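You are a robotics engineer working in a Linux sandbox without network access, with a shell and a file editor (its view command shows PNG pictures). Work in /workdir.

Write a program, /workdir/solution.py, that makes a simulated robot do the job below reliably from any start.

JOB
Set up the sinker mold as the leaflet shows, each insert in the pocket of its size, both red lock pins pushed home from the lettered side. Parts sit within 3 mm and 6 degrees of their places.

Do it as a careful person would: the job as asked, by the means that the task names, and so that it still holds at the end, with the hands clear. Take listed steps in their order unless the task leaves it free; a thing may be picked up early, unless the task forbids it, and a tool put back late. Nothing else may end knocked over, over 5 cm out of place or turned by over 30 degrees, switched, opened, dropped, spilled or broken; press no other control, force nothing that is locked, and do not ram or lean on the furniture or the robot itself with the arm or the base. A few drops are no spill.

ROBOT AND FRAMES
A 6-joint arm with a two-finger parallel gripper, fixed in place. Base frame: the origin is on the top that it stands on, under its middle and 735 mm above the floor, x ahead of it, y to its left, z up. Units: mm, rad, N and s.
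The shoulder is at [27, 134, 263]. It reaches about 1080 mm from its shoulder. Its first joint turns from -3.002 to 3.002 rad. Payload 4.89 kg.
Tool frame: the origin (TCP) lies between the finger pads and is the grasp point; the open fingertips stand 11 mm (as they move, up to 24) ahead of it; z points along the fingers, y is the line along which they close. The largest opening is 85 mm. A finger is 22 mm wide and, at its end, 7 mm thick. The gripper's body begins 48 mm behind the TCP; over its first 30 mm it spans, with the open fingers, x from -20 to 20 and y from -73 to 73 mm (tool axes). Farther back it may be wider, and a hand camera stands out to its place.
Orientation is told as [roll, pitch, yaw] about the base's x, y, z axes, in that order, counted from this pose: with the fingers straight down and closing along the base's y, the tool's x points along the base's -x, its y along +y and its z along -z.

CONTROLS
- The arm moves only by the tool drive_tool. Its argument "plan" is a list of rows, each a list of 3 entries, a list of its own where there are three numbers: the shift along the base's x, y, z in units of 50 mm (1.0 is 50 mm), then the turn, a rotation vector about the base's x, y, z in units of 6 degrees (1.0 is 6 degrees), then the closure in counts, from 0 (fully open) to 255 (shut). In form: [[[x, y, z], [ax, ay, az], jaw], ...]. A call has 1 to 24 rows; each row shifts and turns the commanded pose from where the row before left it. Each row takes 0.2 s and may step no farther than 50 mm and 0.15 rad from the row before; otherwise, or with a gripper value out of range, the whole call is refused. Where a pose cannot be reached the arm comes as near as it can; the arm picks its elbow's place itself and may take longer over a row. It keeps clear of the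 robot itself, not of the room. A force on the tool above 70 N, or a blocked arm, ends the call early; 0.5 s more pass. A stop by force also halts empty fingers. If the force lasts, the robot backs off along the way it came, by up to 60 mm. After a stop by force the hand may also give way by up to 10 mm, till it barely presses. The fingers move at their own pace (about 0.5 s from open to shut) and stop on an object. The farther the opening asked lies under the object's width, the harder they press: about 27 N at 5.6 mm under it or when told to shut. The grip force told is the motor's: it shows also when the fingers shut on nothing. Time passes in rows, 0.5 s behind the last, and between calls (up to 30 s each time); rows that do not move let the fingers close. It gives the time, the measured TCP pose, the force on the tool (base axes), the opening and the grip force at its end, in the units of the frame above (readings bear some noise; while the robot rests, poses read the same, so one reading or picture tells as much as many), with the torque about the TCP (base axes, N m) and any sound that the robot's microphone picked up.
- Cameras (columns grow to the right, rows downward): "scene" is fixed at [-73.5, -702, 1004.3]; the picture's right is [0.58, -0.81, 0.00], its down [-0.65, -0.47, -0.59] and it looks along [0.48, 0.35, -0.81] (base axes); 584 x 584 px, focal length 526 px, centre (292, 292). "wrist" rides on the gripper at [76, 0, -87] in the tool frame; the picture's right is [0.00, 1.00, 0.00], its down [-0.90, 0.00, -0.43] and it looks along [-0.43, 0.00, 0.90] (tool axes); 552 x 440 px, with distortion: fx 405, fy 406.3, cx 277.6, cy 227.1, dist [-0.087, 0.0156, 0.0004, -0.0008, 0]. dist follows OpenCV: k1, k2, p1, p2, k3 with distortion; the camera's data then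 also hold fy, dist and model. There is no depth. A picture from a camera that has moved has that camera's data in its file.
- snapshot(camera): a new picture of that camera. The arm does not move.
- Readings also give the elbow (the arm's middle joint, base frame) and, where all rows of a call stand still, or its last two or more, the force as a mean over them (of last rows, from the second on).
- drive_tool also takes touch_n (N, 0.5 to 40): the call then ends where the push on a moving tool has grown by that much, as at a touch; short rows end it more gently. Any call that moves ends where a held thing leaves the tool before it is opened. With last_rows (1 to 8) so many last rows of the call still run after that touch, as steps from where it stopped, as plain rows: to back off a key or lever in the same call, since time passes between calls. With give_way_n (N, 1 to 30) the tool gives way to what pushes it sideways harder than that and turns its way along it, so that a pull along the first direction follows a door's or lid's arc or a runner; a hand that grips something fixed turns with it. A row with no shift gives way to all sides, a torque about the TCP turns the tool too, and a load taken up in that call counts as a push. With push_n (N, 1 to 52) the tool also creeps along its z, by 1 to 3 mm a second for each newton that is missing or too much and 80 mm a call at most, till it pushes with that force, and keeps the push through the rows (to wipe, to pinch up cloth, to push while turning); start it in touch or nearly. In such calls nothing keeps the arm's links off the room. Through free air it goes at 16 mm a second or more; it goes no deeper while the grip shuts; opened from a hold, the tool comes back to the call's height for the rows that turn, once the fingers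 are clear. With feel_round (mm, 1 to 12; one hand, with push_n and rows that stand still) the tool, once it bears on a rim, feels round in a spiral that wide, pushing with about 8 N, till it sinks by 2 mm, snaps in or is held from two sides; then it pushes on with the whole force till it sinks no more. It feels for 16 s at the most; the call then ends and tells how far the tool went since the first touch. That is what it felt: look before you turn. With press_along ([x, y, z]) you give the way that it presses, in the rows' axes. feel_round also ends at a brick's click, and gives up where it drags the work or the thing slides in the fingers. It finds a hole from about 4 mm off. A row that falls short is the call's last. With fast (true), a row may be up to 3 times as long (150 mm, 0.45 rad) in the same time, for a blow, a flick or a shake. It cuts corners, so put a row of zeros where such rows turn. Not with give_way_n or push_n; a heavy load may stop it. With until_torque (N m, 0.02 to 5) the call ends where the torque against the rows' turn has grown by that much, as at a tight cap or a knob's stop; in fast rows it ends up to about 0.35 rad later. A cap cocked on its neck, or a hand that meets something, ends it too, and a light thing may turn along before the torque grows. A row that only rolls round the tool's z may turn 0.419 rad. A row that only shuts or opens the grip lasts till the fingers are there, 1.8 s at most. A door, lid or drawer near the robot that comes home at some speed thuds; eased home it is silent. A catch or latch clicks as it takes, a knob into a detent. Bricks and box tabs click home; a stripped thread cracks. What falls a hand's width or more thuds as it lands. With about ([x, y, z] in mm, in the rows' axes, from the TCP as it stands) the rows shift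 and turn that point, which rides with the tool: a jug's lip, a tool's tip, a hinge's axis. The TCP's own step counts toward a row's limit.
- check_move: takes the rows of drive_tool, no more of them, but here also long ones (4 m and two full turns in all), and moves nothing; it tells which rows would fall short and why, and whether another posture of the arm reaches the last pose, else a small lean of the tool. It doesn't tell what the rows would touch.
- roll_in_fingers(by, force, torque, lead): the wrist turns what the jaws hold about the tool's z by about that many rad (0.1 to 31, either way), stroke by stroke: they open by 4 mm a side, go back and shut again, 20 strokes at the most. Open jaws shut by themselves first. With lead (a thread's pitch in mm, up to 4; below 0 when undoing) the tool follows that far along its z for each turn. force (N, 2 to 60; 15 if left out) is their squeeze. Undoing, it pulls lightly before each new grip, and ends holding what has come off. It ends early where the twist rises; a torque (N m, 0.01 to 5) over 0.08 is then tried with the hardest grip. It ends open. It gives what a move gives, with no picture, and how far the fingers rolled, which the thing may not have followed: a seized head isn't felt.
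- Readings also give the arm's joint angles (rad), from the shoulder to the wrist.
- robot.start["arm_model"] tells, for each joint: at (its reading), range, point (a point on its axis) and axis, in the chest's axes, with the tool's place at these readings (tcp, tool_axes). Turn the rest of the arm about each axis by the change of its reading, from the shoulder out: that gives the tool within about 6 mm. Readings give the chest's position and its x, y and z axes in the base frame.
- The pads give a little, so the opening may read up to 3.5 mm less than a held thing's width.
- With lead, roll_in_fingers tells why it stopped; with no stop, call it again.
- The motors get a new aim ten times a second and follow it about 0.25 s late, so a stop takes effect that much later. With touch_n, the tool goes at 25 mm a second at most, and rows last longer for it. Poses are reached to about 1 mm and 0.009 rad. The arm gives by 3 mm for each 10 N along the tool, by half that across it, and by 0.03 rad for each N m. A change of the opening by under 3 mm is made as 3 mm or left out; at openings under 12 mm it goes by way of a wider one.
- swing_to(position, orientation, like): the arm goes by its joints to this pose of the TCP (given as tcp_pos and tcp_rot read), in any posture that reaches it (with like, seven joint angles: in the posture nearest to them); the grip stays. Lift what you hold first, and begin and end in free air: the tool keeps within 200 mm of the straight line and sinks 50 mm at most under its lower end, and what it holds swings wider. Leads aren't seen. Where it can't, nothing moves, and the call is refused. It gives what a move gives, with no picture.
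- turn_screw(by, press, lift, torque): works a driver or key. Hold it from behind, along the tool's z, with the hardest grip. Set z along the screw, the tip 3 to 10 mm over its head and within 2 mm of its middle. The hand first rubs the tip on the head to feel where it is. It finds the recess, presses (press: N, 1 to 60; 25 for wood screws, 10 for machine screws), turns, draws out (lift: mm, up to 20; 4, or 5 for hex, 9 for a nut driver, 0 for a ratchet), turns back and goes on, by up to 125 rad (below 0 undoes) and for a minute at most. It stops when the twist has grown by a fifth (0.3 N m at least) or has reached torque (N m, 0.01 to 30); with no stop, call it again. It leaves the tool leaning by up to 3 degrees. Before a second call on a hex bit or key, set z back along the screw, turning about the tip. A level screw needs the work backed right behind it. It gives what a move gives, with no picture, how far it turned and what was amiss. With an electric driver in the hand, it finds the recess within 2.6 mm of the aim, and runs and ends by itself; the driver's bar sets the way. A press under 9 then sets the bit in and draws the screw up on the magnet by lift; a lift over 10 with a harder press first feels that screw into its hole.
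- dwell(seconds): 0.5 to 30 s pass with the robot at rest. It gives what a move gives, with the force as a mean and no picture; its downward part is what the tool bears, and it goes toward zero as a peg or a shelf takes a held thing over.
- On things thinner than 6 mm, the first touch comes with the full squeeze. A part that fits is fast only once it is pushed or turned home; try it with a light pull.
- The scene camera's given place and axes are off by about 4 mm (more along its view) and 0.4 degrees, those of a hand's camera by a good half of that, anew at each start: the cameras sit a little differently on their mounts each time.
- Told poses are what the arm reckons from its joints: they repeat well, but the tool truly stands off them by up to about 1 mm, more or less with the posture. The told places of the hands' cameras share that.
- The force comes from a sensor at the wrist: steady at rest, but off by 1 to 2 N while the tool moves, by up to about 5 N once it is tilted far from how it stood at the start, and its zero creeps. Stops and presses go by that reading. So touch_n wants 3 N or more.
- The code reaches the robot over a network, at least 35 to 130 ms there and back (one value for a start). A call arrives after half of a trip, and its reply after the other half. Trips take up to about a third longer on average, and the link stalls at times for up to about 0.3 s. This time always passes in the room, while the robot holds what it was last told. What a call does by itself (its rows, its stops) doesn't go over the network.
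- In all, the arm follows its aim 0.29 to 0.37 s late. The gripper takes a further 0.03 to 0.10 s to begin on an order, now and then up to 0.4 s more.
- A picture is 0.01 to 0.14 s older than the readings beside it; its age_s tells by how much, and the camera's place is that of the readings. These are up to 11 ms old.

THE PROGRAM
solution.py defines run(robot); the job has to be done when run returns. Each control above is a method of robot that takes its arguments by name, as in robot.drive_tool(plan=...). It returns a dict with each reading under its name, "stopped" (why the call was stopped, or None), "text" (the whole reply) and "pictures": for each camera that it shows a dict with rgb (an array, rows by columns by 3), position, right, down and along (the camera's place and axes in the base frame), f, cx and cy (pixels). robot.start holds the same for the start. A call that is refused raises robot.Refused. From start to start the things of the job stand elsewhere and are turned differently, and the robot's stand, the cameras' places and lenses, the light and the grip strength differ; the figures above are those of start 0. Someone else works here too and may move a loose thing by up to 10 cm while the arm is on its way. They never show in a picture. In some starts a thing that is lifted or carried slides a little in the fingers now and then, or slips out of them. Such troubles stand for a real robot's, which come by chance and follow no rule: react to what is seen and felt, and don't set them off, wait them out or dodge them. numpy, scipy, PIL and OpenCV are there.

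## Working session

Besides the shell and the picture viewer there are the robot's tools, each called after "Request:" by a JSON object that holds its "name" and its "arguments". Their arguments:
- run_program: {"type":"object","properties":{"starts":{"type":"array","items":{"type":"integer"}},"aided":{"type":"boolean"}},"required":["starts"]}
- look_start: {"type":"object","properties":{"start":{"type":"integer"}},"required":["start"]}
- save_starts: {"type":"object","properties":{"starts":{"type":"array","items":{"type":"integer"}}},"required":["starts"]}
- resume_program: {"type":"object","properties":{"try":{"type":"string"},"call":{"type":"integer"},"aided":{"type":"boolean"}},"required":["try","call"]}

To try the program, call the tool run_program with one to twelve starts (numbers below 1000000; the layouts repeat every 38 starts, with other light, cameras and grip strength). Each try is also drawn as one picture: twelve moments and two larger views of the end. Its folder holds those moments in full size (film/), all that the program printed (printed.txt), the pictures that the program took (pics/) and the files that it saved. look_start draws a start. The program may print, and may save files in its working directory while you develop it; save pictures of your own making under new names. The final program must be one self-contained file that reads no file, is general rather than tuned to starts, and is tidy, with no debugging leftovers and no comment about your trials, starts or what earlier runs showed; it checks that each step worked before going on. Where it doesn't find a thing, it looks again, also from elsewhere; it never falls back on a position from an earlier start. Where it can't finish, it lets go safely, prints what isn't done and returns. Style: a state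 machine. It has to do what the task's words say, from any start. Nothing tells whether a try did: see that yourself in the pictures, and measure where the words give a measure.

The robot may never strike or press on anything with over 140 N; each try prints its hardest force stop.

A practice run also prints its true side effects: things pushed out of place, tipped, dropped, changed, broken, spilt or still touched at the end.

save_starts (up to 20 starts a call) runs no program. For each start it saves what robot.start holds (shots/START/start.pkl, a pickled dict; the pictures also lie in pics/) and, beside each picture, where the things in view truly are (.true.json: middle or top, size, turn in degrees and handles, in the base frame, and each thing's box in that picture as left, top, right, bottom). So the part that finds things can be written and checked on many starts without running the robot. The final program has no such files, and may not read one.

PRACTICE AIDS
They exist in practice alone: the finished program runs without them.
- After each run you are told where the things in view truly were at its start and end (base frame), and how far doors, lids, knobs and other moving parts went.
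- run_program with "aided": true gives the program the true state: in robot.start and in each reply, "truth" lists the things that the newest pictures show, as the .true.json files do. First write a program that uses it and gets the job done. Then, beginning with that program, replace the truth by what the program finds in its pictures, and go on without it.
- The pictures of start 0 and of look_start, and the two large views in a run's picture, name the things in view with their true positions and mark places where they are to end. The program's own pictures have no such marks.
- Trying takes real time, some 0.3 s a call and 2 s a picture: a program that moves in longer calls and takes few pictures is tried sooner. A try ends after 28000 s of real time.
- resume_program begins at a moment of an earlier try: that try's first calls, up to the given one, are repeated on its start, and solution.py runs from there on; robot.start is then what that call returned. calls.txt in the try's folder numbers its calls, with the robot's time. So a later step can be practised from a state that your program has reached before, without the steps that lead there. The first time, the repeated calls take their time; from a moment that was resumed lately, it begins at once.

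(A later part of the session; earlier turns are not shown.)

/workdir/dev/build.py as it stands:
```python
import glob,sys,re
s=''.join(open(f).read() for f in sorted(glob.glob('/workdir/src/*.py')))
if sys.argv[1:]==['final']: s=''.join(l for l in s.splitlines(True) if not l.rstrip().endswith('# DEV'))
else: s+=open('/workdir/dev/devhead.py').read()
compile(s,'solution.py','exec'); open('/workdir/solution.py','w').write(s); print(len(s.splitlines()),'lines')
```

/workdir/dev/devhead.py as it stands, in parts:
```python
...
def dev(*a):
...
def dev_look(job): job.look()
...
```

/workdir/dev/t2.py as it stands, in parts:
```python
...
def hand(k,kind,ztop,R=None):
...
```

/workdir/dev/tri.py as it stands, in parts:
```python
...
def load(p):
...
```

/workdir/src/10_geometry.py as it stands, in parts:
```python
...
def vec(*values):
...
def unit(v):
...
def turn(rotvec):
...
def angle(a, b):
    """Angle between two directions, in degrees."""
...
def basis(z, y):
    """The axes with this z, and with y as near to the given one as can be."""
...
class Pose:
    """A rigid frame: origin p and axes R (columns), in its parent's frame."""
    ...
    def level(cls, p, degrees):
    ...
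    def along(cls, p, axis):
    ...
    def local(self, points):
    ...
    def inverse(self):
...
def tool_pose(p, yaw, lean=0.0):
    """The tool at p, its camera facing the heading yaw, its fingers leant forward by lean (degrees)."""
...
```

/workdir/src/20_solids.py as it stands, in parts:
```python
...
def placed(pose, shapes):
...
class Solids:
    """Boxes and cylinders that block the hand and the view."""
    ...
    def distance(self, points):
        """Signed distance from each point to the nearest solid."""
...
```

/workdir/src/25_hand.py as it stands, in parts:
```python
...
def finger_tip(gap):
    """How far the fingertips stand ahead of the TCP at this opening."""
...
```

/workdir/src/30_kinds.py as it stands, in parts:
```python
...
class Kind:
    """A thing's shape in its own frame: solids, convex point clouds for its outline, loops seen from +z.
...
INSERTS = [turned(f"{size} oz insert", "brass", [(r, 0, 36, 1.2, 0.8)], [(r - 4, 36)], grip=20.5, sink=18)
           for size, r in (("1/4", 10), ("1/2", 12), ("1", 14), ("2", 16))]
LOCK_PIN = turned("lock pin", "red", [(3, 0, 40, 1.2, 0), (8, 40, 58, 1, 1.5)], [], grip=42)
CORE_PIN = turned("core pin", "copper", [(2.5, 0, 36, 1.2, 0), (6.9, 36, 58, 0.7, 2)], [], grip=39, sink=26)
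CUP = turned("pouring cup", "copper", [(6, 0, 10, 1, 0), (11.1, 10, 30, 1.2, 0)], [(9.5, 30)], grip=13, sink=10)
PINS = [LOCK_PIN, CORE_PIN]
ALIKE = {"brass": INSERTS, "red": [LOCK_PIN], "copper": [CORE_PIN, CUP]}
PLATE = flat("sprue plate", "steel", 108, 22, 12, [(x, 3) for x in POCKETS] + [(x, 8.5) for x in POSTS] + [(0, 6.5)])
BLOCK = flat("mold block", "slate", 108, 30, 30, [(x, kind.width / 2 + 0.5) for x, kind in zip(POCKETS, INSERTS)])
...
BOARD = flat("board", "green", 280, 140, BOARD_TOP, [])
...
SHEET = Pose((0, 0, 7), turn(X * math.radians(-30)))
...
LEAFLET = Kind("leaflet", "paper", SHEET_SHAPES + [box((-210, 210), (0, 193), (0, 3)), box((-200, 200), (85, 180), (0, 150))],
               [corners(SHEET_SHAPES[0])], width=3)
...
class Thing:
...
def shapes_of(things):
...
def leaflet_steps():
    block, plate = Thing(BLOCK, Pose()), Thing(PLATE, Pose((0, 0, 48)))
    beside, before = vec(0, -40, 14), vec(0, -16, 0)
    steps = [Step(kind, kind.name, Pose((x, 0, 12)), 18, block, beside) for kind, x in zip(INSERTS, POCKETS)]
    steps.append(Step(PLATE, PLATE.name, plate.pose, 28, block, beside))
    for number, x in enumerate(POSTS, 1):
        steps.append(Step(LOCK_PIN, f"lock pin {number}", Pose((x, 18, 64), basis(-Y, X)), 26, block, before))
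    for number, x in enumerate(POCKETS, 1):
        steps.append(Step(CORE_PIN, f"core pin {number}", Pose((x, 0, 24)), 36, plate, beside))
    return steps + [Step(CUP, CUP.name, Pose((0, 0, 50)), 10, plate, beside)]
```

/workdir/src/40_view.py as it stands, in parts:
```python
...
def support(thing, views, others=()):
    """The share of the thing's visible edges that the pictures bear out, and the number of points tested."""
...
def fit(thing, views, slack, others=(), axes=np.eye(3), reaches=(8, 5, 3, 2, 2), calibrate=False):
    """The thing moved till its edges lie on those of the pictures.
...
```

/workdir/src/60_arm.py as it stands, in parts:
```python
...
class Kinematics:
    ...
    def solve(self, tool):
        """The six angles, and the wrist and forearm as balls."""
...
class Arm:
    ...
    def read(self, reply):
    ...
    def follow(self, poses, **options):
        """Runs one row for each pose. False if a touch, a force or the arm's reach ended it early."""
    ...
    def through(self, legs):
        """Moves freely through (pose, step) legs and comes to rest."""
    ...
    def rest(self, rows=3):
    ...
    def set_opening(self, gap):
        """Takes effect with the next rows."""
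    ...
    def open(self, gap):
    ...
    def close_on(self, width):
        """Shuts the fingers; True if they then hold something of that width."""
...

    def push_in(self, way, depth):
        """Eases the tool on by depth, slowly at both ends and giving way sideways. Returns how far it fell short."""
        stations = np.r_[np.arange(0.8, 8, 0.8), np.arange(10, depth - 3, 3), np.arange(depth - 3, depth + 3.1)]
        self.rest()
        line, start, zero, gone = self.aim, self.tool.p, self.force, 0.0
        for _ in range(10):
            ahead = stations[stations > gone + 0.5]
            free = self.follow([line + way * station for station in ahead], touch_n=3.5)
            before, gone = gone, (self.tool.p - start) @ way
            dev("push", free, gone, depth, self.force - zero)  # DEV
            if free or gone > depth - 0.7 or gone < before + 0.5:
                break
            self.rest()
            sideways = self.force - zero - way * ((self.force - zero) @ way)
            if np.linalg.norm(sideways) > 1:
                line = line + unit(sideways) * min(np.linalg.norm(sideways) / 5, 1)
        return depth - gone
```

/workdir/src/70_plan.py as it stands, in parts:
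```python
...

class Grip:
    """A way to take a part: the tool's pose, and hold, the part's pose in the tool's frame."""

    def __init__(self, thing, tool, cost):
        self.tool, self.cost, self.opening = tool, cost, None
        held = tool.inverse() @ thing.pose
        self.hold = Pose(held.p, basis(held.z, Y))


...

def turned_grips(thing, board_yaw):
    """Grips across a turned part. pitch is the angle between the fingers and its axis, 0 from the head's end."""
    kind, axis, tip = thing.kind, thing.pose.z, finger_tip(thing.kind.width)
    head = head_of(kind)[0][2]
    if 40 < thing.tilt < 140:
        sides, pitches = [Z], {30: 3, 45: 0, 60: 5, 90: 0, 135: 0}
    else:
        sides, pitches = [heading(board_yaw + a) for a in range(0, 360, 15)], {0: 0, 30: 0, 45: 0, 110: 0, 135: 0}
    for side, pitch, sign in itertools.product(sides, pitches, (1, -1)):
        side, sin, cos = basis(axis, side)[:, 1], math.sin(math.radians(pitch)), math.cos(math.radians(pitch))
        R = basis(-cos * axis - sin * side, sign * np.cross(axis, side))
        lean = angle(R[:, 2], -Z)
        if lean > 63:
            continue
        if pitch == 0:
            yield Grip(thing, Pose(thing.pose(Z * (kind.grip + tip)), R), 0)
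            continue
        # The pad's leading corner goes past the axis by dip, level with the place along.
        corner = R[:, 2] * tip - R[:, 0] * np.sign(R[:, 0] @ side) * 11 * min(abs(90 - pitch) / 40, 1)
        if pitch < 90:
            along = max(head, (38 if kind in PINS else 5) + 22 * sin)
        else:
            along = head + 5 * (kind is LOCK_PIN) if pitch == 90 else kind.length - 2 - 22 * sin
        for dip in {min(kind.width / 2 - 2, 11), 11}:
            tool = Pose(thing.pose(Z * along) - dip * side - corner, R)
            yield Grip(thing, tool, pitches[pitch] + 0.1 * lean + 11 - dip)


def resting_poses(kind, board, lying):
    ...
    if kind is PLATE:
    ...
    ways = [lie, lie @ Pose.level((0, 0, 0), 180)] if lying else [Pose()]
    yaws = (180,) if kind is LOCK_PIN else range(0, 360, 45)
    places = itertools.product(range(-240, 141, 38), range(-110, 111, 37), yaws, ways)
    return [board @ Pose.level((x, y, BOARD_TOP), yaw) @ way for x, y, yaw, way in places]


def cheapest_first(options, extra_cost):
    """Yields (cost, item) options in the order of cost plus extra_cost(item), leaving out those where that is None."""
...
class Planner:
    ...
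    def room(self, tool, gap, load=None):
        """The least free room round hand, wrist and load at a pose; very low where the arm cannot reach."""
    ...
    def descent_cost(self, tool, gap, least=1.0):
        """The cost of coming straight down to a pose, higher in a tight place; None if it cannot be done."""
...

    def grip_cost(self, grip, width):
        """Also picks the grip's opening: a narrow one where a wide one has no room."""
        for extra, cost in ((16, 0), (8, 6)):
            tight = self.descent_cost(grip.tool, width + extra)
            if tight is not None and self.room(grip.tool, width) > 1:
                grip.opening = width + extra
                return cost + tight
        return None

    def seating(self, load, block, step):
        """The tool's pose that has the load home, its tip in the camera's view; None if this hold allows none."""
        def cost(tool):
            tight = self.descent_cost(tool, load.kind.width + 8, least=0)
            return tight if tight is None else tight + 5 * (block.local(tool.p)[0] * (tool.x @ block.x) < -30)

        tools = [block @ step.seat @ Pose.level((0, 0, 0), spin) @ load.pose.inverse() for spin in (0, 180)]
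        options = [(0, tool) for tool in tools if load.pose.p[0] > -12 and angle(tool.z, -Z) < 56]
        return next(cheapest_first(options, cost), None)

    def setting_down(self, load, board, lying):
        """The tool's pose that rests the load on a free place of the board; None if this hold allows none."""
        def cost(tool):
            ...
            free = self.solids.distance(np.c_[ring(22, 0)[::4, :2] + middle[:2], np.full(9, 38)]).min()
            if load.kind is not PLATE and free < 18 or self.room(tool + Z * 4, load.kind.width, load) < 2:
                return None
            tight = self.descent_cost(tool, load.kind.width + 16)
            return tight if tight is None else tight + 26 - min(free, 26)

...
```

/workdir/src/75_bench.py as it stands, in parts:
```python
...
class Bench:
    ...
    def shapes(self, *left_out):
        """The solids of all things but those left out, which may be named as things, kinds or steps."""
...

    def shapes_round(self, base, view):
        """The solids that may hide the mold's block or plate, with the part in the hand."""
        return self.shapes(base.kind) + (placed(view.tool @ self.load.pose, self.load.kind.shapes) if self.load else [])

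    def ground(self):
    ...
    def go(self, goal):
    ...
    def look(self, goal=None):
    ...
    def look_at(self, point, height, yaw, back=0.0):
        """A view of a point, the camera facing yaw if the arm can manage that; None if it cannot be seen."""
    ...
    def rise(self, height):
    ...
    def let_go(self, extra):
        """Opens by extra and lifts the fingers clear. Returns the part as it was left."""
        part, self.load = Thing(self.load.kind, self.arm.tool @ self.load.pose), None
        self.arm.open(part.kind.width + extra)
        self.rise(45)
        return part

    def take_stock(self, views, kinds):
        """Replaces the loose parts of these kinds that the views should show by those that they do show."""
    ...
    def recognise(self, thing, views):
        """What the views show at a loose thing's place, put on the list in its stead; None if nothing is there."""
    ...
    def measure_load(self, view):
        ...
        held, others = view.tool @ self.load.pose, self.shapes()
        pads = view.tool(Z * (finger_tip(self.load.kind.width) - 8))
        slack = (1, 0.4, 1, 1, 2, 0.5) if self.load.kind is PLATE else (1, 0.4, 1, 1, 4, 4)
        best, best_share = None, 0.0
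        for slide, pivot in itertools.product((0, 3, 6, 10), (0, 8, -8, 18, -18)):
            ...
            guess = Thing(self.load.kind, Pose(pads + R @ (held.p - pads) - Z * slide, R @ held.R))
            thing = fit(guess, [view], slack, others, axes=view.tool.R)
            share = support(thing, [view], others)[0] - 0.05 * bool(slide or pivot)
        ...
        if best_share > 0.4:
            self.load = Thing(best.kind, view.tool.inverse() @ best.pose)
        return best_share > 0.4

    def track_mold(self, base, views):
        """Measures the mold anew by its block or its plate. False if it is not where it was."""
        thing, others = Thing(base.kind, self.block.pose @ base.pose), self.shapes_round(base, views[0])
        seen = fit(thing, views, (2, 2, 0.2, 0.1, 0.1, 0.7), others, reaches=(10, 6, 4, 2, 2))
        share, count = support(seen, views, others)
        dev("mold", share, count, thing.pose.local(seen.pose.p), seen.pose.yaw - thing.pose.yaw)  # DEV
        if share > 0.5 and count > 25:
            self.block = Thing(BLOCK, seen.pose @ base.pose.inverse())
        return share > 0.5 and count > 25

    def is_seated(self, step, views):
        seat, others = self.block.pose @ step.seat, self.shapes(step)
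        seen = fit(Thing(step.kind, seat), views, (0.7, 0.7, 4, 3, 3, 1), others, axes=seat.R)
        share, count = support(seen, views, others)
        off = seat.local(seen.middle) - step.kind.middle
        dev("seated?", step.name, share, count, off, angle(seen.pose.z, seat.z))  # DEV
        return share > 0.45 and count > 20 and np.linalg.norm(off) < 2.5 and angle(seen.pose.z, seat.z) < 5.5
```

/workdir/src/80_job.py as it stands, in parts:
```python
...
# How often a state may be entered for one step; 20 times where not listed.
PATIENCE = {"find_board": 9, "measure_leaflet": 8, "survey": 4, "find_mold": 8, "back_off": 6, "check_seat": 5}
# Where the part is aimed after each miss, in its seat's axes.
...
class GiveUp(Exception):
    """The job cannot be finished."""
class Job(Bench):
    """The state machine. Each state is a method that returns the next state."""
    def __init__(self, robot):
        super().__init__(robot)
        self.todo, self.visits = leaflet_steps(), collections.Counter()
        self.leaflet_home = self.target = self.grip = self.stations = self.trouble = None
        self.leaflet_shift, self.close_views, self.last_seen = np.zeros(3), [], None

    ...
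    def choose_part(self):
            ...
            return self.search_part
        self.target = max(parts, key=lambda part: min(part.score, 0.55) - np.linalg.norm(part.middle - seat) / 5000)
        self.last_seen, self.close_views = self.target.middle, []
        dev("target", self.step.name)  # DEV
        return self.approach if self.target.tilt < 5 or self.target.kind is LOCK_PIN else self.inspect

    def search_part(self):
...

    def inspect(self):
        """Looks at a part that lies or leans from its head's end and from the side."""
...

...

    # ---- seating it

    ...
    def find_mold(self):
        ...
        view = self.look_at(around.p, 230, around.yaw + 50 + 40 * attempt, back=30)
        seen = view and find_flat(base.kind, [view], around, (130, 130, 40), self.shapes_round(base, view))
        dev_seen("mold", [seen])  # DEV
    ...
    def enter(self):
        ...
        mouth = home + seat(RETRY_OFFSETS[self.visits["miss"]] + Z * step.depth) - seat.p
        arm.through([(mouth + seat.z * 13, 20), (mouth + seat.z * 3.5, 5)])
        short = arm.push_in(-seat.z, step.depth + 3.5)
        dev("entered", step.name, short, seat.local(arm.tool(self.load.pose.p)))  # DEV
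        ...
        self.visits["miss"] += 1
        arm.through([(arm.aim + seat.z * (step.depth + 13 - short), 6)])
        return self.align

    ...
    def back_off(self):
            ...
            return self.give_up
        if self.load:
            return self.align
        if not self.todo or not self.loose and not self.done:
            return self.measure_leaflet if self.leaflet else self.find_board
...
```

View /workdir/view/a.png

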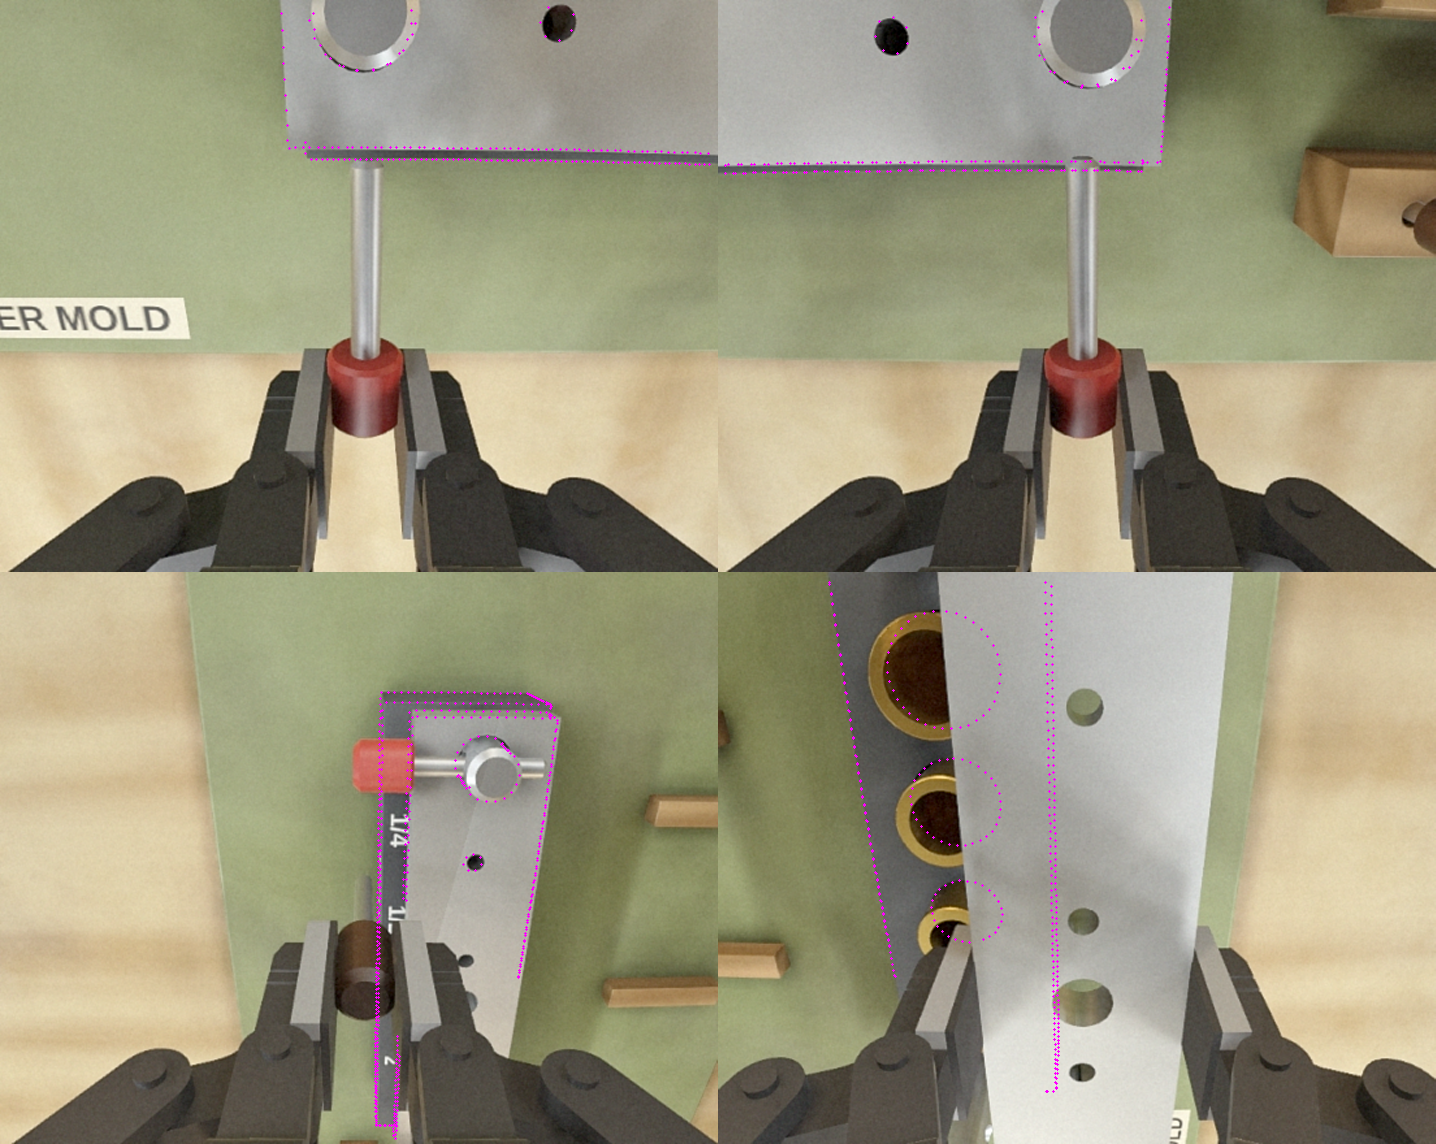

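```bash
cd /workdir; python - <<'E'
def sub(f,a,b):
    s=open(f).read(); assert a in s,(f,a); open(f,'w').write(s.replace(a,b))
f='src/30_kinds.py'
sub(f,'beside, before = vec(0, -40, 14), vec(0, -16, 0)','beside, before = vec(0, -42, 14), vec(0, -9, 8)')
open(f,'a').write('''

def assembly(steps):
    """The block with the parts of these steps in it, as one kind of thing."""
    parts = [Thing(BLOCK, Pose())] + [Thing(step.kind, step.seat) for step in steps]
    return Kind("mold", BLOCK.colour, shapes_of(parts), [part.pose(cloud) for part in parts for cloud in part.kind.clouds],
                [part.pose(loop) for part in parts for loop in part.kind.loops])
''')
f='src/60_arm.py'
s=open(f).read()
s=s[:s.index('    def push_in')]+'''    def push_in(self, way, depth):
        """Eases the tool on by depth, slowly at both ends and giving way sideways. Returns how far it fell short."""
        stations = np.r_[np.arange(0.8, 8, 0.8), np.arange(10, depth - 3, 3), np.arange(depth - 3, depth + 3.1)]
        self.rest()
        line, start, zero, gone = self.aim, self.tool.p, self.force, 0.0
        for push in (3.5, 6, 7, 8, 9, 10):
            free = self.follow([line + way * station for station in stations[stations > gone + 0.5]], touch_n=push)
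            before, gone = gone, (self.tool.p - start) @ way
            dev("push", free, gone, depth, self.force - zero)  # DEV
            stuck = gone < before + 0.5 and (push > 8 or not 7 < gone < depth - 2)
            if free or stuck or gone > depth - 0.7:
                break
            self.rest()
            sideways = self.force - zero - way * ((self.force - zero) @ way)
            dev("sideways", sideways, line.local(self.tool.p))  # DEV
            if np.linalg.norm(sideways) > 0.8:
                line = line + unit(sideways) * min(np.linalg.norm(sideways) / 4, 1)
        return depth - gone
'''
open(f,'w').write(s)

f='src/70_plan.py'
s=open(f).read()
a=s.index('class Grip:'); b=s.index('def turned_grips')
s=s[:a]+'''class Load(Thing):
    """A part in the tool's frame, held across its axis or by its two ends."""

    by_ends = property(lambda self: abs(self.pose.z[1]) > 0.7)
    width = property(lambda self: self.kind.length if self.by_ends else self.kind.width)

    @classmethod
    def gripped(cls, thing, tool):
        """The part once the pads have centred it and squared it up."""
        axis = tool.R.T @ thing.pose.z
        R = basis(axis * Y, X) if abs(axis[1]) > 0.7 else basis(axis * (1, 0, 1), Y)
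        pinched = thing.kind.middle if abs(axis[1]) > 0.7 else thing.pose.local(tool(Z * 14)) * Z
        return cls(thing.kind, Pose(tool.local(thing.pose(pinched)) * (1, 0, 1) - R @ pinched, R))


class Grip:
    """A way to take a part."""

    def __init__(self, thing, tool, cost):
        self.tool, self.cost, self.load, self.opening = tool, cost, Load.gripped(thing, tool), None


def plate_grips(thing):
    pose, tip = thing.pose, finger_tip(PLATE.width)
    for sign, x, height in itertools.product((1, -1), range(-36, 37, 6), (-5, 2)):
        yield Grip(thing, Pose(pose((x, 0, height + tip)), basis(-pose.z, sign * pose.y)), abs(x) * 0.7 + height)


def end_grips(thing):
    """Grips on the two ends of a part that lies along something, the hand set off and leant away from it."""
    axis, kind = thing.pose.z, thing.kind
    for sign, aside, lean in itertools.product((1, -1), (0, 4, -4, 7, -7), (0, 20, -20, 35, -35)):
        R = turn(axis * math.radians(lean)) @ basis(-basis(axis, Z)[:, 1], sign * axis)
        dip = min(kind.width / 2 - 2, 8) - abs(lean) / 5
        tool = Pose(thing.middle + R @ (aside, 0, dip - finger_tip(kind.length)), R)
        yield Grip(thing, tool, 25 + abs(aside) + abs(lean) / 5)


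'''+s[b:]
open(f,'w').write(s)
sub(f,'''        sides, pitches = [Z], {30: 3, 45: 0, 60: 5, 90: 0, 135: 0}
''','''        sides, pitches = [Z], {30: 3, 45: 0, 60: 5, 90: 0, 135: 0}
        yield from end_grips(thing)
''')
sub(f,'''    yaws = (180,) if kind is LOCK_PIN else range(0, 360, 45)
    places = itertools.product(range(-240, 141, 38), range(-110, 111, 37), yaws, ways)''','''    places = itertools.product(range(-240, 141, 38), range(-110, 111, 37), range(0, 360, 45), ways)''')
sub(f,'''    def grip_cost(self, grip, width):
        """Also picks the grip's opening: a narrow one where a wide one has no room."""
        for extra, cost in ((16, 0), (8, 6)):
            tight = self.descent_cost(grip.tool, width + extra)
            if tight is not None and self.room(grip.tool, width) > 1:
                grip.opening = width + extra
''','''    def grip_cost(self, grip):
        """Also picks the grip's opening: a narrow one where a wide one has no room."""
        for extra, cost in ((16, 0), (8, 6)):
            tight = self.descent_cost(grip.tool, grip.load.width + extra)
            if tight is not None and self.room(grip.tool, grip.load.width) > 1:
                grip.opening = grip.load.width + extra
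''')
sub(f,'''            tight = self.descent_cost(tool, load.kind.width + 8, least=0)''','''            tight = self.descent_cost(tool, load.width + 8, least=0)''')
sub(f,'''if load.pose.p[0] > -12 and angle(tool.z, -Z) < 56]
        return next(cheapest_first(options, cost), None)''','''if load.pose.p[0] > -12 and angle(tool.z, -Z) < 56]
        return None if load.by_ends else next(cheapest_first(options, cost), None)''')
sub(f,'''if load.pose.p[0] > -12 and angle''','''if (load.kind is PLATE or load.pose.p[0] > -12) and angle''')
sub(f,'self.room(tool + Z * 4, load.kind.width, load) < 2','self.room(tool + Z * 4, load.width, load) < 2')
sub(f,'tight = self.descent_cost(tool, load.kind.width + 16)','tight = self.descent_cost(tool, load.width + 16)')

f='src/75_bench.py'
sub(f,'''    def shapes_round(self, base, view):
        """The solids that may hide the mold's block or plate, with the part in the hand."""
        return self.shapes(base.kind) + (placed(view.tool @ self.load.pose, self.load.kind.shapes) if self.load else [])
''','''    def load_shapes(self, view):
        return placed(view.tool @ self.load.pose, self.load.kind.shapes) if self.load else []
''')
sub(f,'''        """Opens by extra and lifts the fingers clear. Returns the part as it was left."""
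        part, self.load = Thing(self.load.kind, self.arm.tool @ self.load.pose), None
        self.arm.open(part.kind.width + extra)
        self.rise(45)
        return part
''','''        """Opens by extra and lifts the fingers clear."""
        self.arm.open(self.load.width + extra)
        self.load = None
        self.rise(45)
''')
sub(f,'''        pads = view.tool(Z * (finger_tip(self.load.kind.width) - 8))
        slack = (1, 0.4, 1, 1, 2, 0.5) if self.load.kind is PLATE else (1, 0.4, 1, 1, 4, 4)
''','''        pads = view.tool(Z * (finger_tip(self.load.width) - 8))
''')
sub(f,'thing = fit(guess, [view], slack, others, axes=view.tool.R)','thing = fit(guess, [view], (1, 0.4, 1, 0.3, 3, 0.3), others, axes=view.tool.R)')
sub(f,'self.load = Thing(best.kind,','self.load = Load(best.kind,')
s=open(f).read()
a=s.index('    def track_mold'); b=s.index('    def is_seated')
s=s[:a]+'''    def track_mold(self, base, views):
        """Measures the mold anew, as a whole and then by its base. False if it is not where it was."""
        in_hand = self.load_shapes(views[0])
        others = shapes_of(self.loose) + in_hand
        mold = fit(Thing(assembly(self.done), self.block.pose), views, (2, 2, 0.2, 0.1, 0.1, 0.7), others, reaches=(12, 8, 4, 2))
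        share, count = support(mold, views, others)
        dev("mold", share, count, self.block.pose.local(mold.pose.p), mold.pose.yaw - self.block.pose.yaw)  # DEV
        if share < 0.55 or count < 25:
            return False
        self.block = Thing(BLOCK, mold.pose)
        seen = fit(Thing(base.kind, mold.pose @ base.pose), views, (0.4, 0.4, 0.1, 0.05, 0.05, 0.15),
                   self.shapes(base.kind) + in_hand, reaches=(2, 2))
        self.block = Thing(BLOCK, seen.pose @ base.pose.inverse())
        dev("base", mold.pose.local(self.block.pose.p), self.block.pose.yaw - mold.pose.yaw, self.block.pose.p)  # DEV
        return True

'''+s[b:]
open(f,'w').write(s)

f='src/80_job.py'
s=open(f).read()
a=s.index('    def inspect(self)'); b=s.index('    # ---- seating it')
s=s[:a]+'''    def aim_at(self, part):
        self.target, self.close_views = part, []
        dev("target", part.kind.name)  # DEV
        return self.approach if part.tilt < 5 or part.kind is LOCK_PIN else self.inspect

    def inspect(self):
        """Looks at a part that lies or leans from its head's end and from the side."""
        before = self.target
        facing = math.degrees(math.atan2(-before.pose.z[1], -before.pose.z[0]))
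        views = [self.look_at(before.middle, 105, facing + a, back) for a, back in ((90, 0), (0, 40))]
        self.close_views = [view for view in views[::-1] if view]
        if self.close_views:
            self.target = self.recognise(before, self.close_views)
        return self.approach if self.target and self.target.kind is before.kind else self.choose_part

    def plan_grip(self):
        """The best grip on the target: one that seats it at once, else one that sets it down for a better grip."""
        part, planner = self.target, self.planner(self.target)
        grips = plate_grips(part) if part.kind is PLATE else turned_grips(part, self.board.pose.yaw)
        usable = cheapest_first([(grip.cost, grip) for grip in grips], planner.grip_cost)
        ways = [lambda load: part.kind is self.step.kind and planner.seating(load, self.block.pose, self.step),
                lambda load: part.kind not in PINS and planner.setting_down(load, self.board.pose, False),
                lambda load: part.kind is not PLATE and planner.setting_down(load, self.board.pose, True)]
        return next((grip for way, grips in zip(ways, itertools.tee(usable, 3)) for grip in grips if way(grip.load)), None)

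    def approach(self):
        """Hovers over the grip and looks again, until the part is where it was thought to be."""
        grip, before = self.plan_grip(), self.target
        if not grip:
            return self.make_room
        dev("grip", grip.tool.p, grip.tool.z, grip.tool.x, grip.opening, grip.load.pose.p)  # DEV
        self.arm.set_opening(grip.opening + 10)
        view = self.look(grip.tool + Z * max(42, 92 - grip.tool.p[2]))
        self.target = self.recognise(before, [view] + self.close_views)
        if not self.target or self.target.kind is not before.kind or angle(self.target.pose.z, before.pose.z) > 12:
            return self.choose_part
        return self.approach if np.linalg.norm(self.target.middle - before.middle) > 8 else self.take

    def make_room(self):
        """No grip has room: moves the part's nearest neighbour away, or else looks for the part afresh."""
        near = Solids(self.target.shapes)
        gaps = {thing: near.distance(thing.pose(thing.kind.probes)).min() for thing in self.loose
                if thing is not self.target and thing.kind is not PLATE}
        if min(gaps.values(), default=99) < 40 and self.visits["make_room"] % 3:
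            return self.aim_at(min(gaps, key=gaps.get))
        self.loose.remove(self.target)
        return self.choose_part

    def take(self):
        grip, arm, part = self.plan_grip(), self.arm, self.target
        if not grip:
            return self.make_room
        arm.set_opening(grip.opening)
        self.go(Pose(np.r_[grip.tool.p[:2], max(arm.aim.p[2], grip.tool.p[2] + 30)], grip.tool.R))
        if arm.line(grip.tool, 5, touch_n=5) and arm.close_on(grip.load.width):
            self.loose.remove(part)
            self.load, self.stations = Load.gripped(part, arm.tool), None
            dev("held", arm.gap, self.load.pose.p - grip.load.pose.p, arm.force)  # DEV
            return self.align if part.kind is self.step.kind else self.set_down
        dev("missed", arm.gap, arm.tool.p - grip.tool.p)  # DEV
        arm.open(grip.opening)
        self.rise(50)
        view = self.look_at(part.middle, 170, self.board.pose.yaw + 90)
        for kinds in ALIKE.values() if view else ():
            self.take_stock([view], kinds)
        return self.choose_part

    def set_down(self):
        """Rests the part on the board, upright if it can be, to take it again in a better way."""
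        kind, planner, arm = self.load.kind, self.planner(), self.arm
        tool = kind not in PINS and planner.setting_down(self.load, self.board.pose, False)
        tool = tool or planner.setting_down(self.load, self.board.pose, True)
        if not tool:
            raise GiveUp(f"there is no room to set the {kind.name} down")
        self.go(tool + Z * 16)
        dev_look(self)  # DEV
        arm.follow([tool + Z * height for height in np.r_[13, 10, 7, np.arange(5, -5, -1.2)]], touch_n=3.5)
        dev("set down", arm.tool.p - tool.p)  # DEV
        self.loose.append(Thing(kind, tool @ self.load.pose))
        self.let_go(16)
        return self.give_up if self.trouble else self.choose_part

'''+s[b:]
open(f,'w').write(s)
sub(f,'''        self.target = max(parts, key=lambda part: min(part.score, 0.55) - np.linalg.norm(part.middle - seat) / 5000)
        self.last_seen, self.close_views = self.target.middle, []
        dev("target", self.step.name)  # DEV
        return self.approach if self.target.tilt < 5 or self.target.kind is LOCK_PIN else self.inspect
''','''        best = max(parts, key=lambda part: min(part.score, 0.55) - np.linalg.norm(part.middle - seat) / 5000)
        self.last_seen = best.middle
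        return self.aim_at(best)
''')
sub(f,'(130, 130, 40), self.shapes_round(base, view))','(130, 130, 40), self.shapes(base.kind) + self.load_shapes(view))')
sub(f,'''        arm.through([(mouth + seat.z * 13, 20), (mouth + seat.z * 3.5, 5)])
''','''        start = mouth + seat.z * 3.5
        arm.through([(start + Z * max(arm.aim.p[2] - start.p[2], 6), 20), (start, 5)])
''')
sub(f,'''        arm.through([(arm.aim + seat.z * (step.depth + 13 - short), 6)])
''','''        arm.through([(arm.aim + seat.z * (step.depth + 9 - short), 6)])
''')
sub(f,'''        if self.load:
            return self.align
''','''        if self.load:
            return self.align if self.load.kind is self.step.kind else self.set_down
''')
sub(f,'self.target = self.grip = self.stations','self.target = self.stations')
sub(f,'"check_seat": 5}','"check_seat": 5, "make_room": 7}')
E
python dev/build.py
cat > dev/t17.py <<'E'
import sys,pickle; sys.path.insert(0,'dev')
from t9 import *
def bench(s):
    st=pickle.load(open(f'shots/{s}/start.pkl','rb'))
    class R: start=st
    b=Job(R); T={}
    for c in('scene','wrist'):
        for t in json.load(open(f'shots/{s}/pics/000_{c}.true.json'))['things']: T[t['name']]=t
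    pl=T['sprue plate']; B=Pose.level([*pl['centre'][:2],0],pl['yaw'])@Pose((10,-85,0))
    b.board=Thing(BOARD,B); b.block=Thing(BLOCK,B@Pose((0,-35,12))); lf=T.get('mold leaflet')
    L=Pose.level([*lf['centre'][:2],0],lf['yaw'])@Pose((0,-96.5,0)) if lf else B@Pose((0,188,0))
    while np.hypot(*((L@SHEET)((-210,0,297))[:2]-(60,0)))<230: L=L+L.x
    b.leaflet=Thing(LEAFLET,L); K=b.block.pose
    b.loose=[Thing(PLATE,K@Pose((-10,120,10)))]+[Thing(LOCK_PIN,K@Pose((x,141,15),basis(-Y,X))) for x in(-200,200)]+[Thing(CORE_PIN,K@Pose((x,y,4))) for x in (180,235) for y in (-40,21)]
    b.arm.aim=tool_pose(B((0,0,200)),B.yaw)
    return b,T
def describe(b,p):
    b.target=p; g=b.plan_grip()
    if not g: return 'NONE'
    pl=b.planner(p); w='seat' if pl.seating(g.load,b.block.pose,b.step) else 'stand' if p.kind not in PINS and pl.setting_down(g.load,b.board.pose,False) else 'LAY'
    return f"{w}{'-ends' if g.load.by_ends else ''} p{angle(g.load.pose.z,-Z):.0f} r{pl.room(g.tool,g.opening):.0f}"+(f' x{g.load.pose.p[0]:.0f}' if p.kind is PLATE else '')
if __name__=='__main__':
    b,T=bench(5); p=Thing(INSERTS[3],Pose.along((185.5,-371.5,16),unit(vec(-1,-.08,0)))); b.loose.append(p); b.todo=b.todo[3:]; pl=b.planner(p)
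    for g in turned_grips(p,0):
        if not g.load.by_ends: print(round(angle(g.load.pose.z,-Z)),g.tool.x,round(pl.room(g.tool,48),1),np.degrees(pl.joints.solve(g.tool)[0]).round())
    for k in INSERTS[::3]+[CUP,CORE_PIN,LOCK_PIN]:
        r=k.width/2; out=[]
        for name,pose in (('edge',Pose.along((450,-172+r,r),X)),('front',Pose.along((450,-452-r,r),X)),('block',Pose.along((450,-377-r,12+r),X)),('blockpost',Pose.along((380,-377-r,12+r),X)),('behind',Pose.along((450,-317+r,12+r),X)),('end',Pose.along((387-r,-360,12+r),Y)),('upside',Pose.along((330,-380,12+k.length),-Z))):
            b,T=bench(1); b.todo=[s for s in leaflet_steps() if s.kind is k]; b.done=leaflet_steps()[:5] if k not in INSERTS else []; p=Thing(k,pose); b.loose=b.loose[k not in INSERTS:]+[p]; t0=time.time()
            out.append(f'{name}: {describe(b,p)} ({time.time()-t0:.0f}s)')
        print(k.name,*out,sep=' | ')
E
python dev/t17.py
```

```text
1490 lines
30 [-0.5  -0.04 -0.87] -18.9 [-126.   36.  134.  122.   49. -149.]
30 [0.5  0.04 0.87] -10.6 [-126.   36.  134.  122.   49.   31.]
45 [-0.7  -0.06 -0.71] -30.5 [-121.   29.  139.  139.   55. -135.]
45 [0.7  0.06 0.71] -30.5 [-121.   29.  139.  139.   55.   45.]
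60 [-0.86 -0.07 -0.5 ] -16.5 [-114.   25.  143.  152.   64. -122.]
60 [0.86 0.07 0.5 ] -16.5 [-114.   25.  143.  152.   64.   58.]
90 [-1.   -0.08 -0.  ] 7.1 [-94.  24. 143. 167.  90. -99.]
90 [1.   0.08 0.  ] 7.1 [-94.  24. 143. 167.  90.  81.]
135 [-0.7  -0.06  0.71] 6.7 [-68.  36. 130. 150. 133. -67.]
135 [ 0.7   0.06 -0.71] 4.6 [-68.  36. 130. 150. 133. 113.]
1/4 oz insert | edge: LAY-ends p90 r4 (0s) | front: LAY-ends p90 r5 (1s) | block: LAY-ends p90 r4 (0s) | blockpost: LAY-ends p90 r4 (0s) | behind: LAY-ends p90 r4 (0s) | end: LAY-ends p90 r4 (0s) | upside: LAY p135 r3 (4s)
2 oz insert | edge: LAY-ends p90 r5 (1s) | front: LAY-ends p90 r5 (1s) | block: LAY-ends p90 r9 (1s) | blockpost: LAY-ends p90 r9 (1s) | behind: LAY-ends p90 r9 (1s) | end: LAY-ends p90 r9 (1s) | upside: LAY p135 r4 (1s)
pouring cup | edge: LAY-ends p90 r5 (0s) | front: LAY-ends p90 r6 (1s) | block: LAY-ends p90 r5 (0s) | blockpost: LAY-ends p90 r5 (0s) | behind: LAY-ends p90 r5 (0s) | end: LAY-ends p90 r5 (0s) | upside: LAY p135 r3 (1s)
core pin | edge: LAY-ends p90 r3 (0s) | front: LAY-ends p90 r6 (0s) | block: LAY-ends p90 r3 (0s) | blockpost: LAY-ends p90 r3 (0s) | behind: LAY-ends p90 r3 (0s) | end: NONE (0s) | upside: LAY p135 r3 (4s)
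lock pin | edge: LAY-ends p90 r4 (0s) | front: LAY-ends p90 r6 (0s) | block: LAY-ends p90 r4 (0s) | blockpost: LAY-ends p90 r4 (0s) | behind: LAY-ends p90 r4 (0s) | end: NONE (0s) | upside: LAY p135 r3 (4s)
```

```bash
cd /workdir && ls && ls src dev runs && wc -l src/*.py solution.py
```

```text
dev
pics
runs
shots
solution.py
src
start0
view
dev:
arm_v0.py
ba0.py
build.py
core0.py
devhead.py
exp_base.py
grid.py
lib.py
mont.py
pic.py
t1.py
t10.py
t11.py
t12.py
t13.py
t14.py
t15.py
t16.py
t17.py
t2.py
t3.py
t4.py
t5.py
t6.py
t7.py
t8.py
t9.py
tab.py
tri.py
zoom.py

runs:
002_start1
004_start1
005_start1
006_start1
007_start1
008_start1
009_start2
010_start12
010_start17
010_start18
010_start19
010_start22
010_start23
010_start26
010_start28
010_start29
010_start33
010_start5
010_start6
011_start1
012_start1
013_start1
014_start1
015_start1
015_start5

src:
00_head.py
10_geometry.py
20_solids.py
25_hand.py
30_kinds.py
40_view.py
50_find.py
60_arm.py
70_plan.py
75_bench.py
80_job.py
    16 src/00_head.py
    92 src/10_geometry.py
    56 src/20_solids.py
    30 src/25_hand.py
   126 src/30_kinds.py
   174 src/40_view.py
   154 src/50_find.py
   149 src/60_arm.py
   183 src/70_plan.py
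   136 src/75_bench.py
   335 src/80_job.py
  1490 solution.py
  2941 total
```

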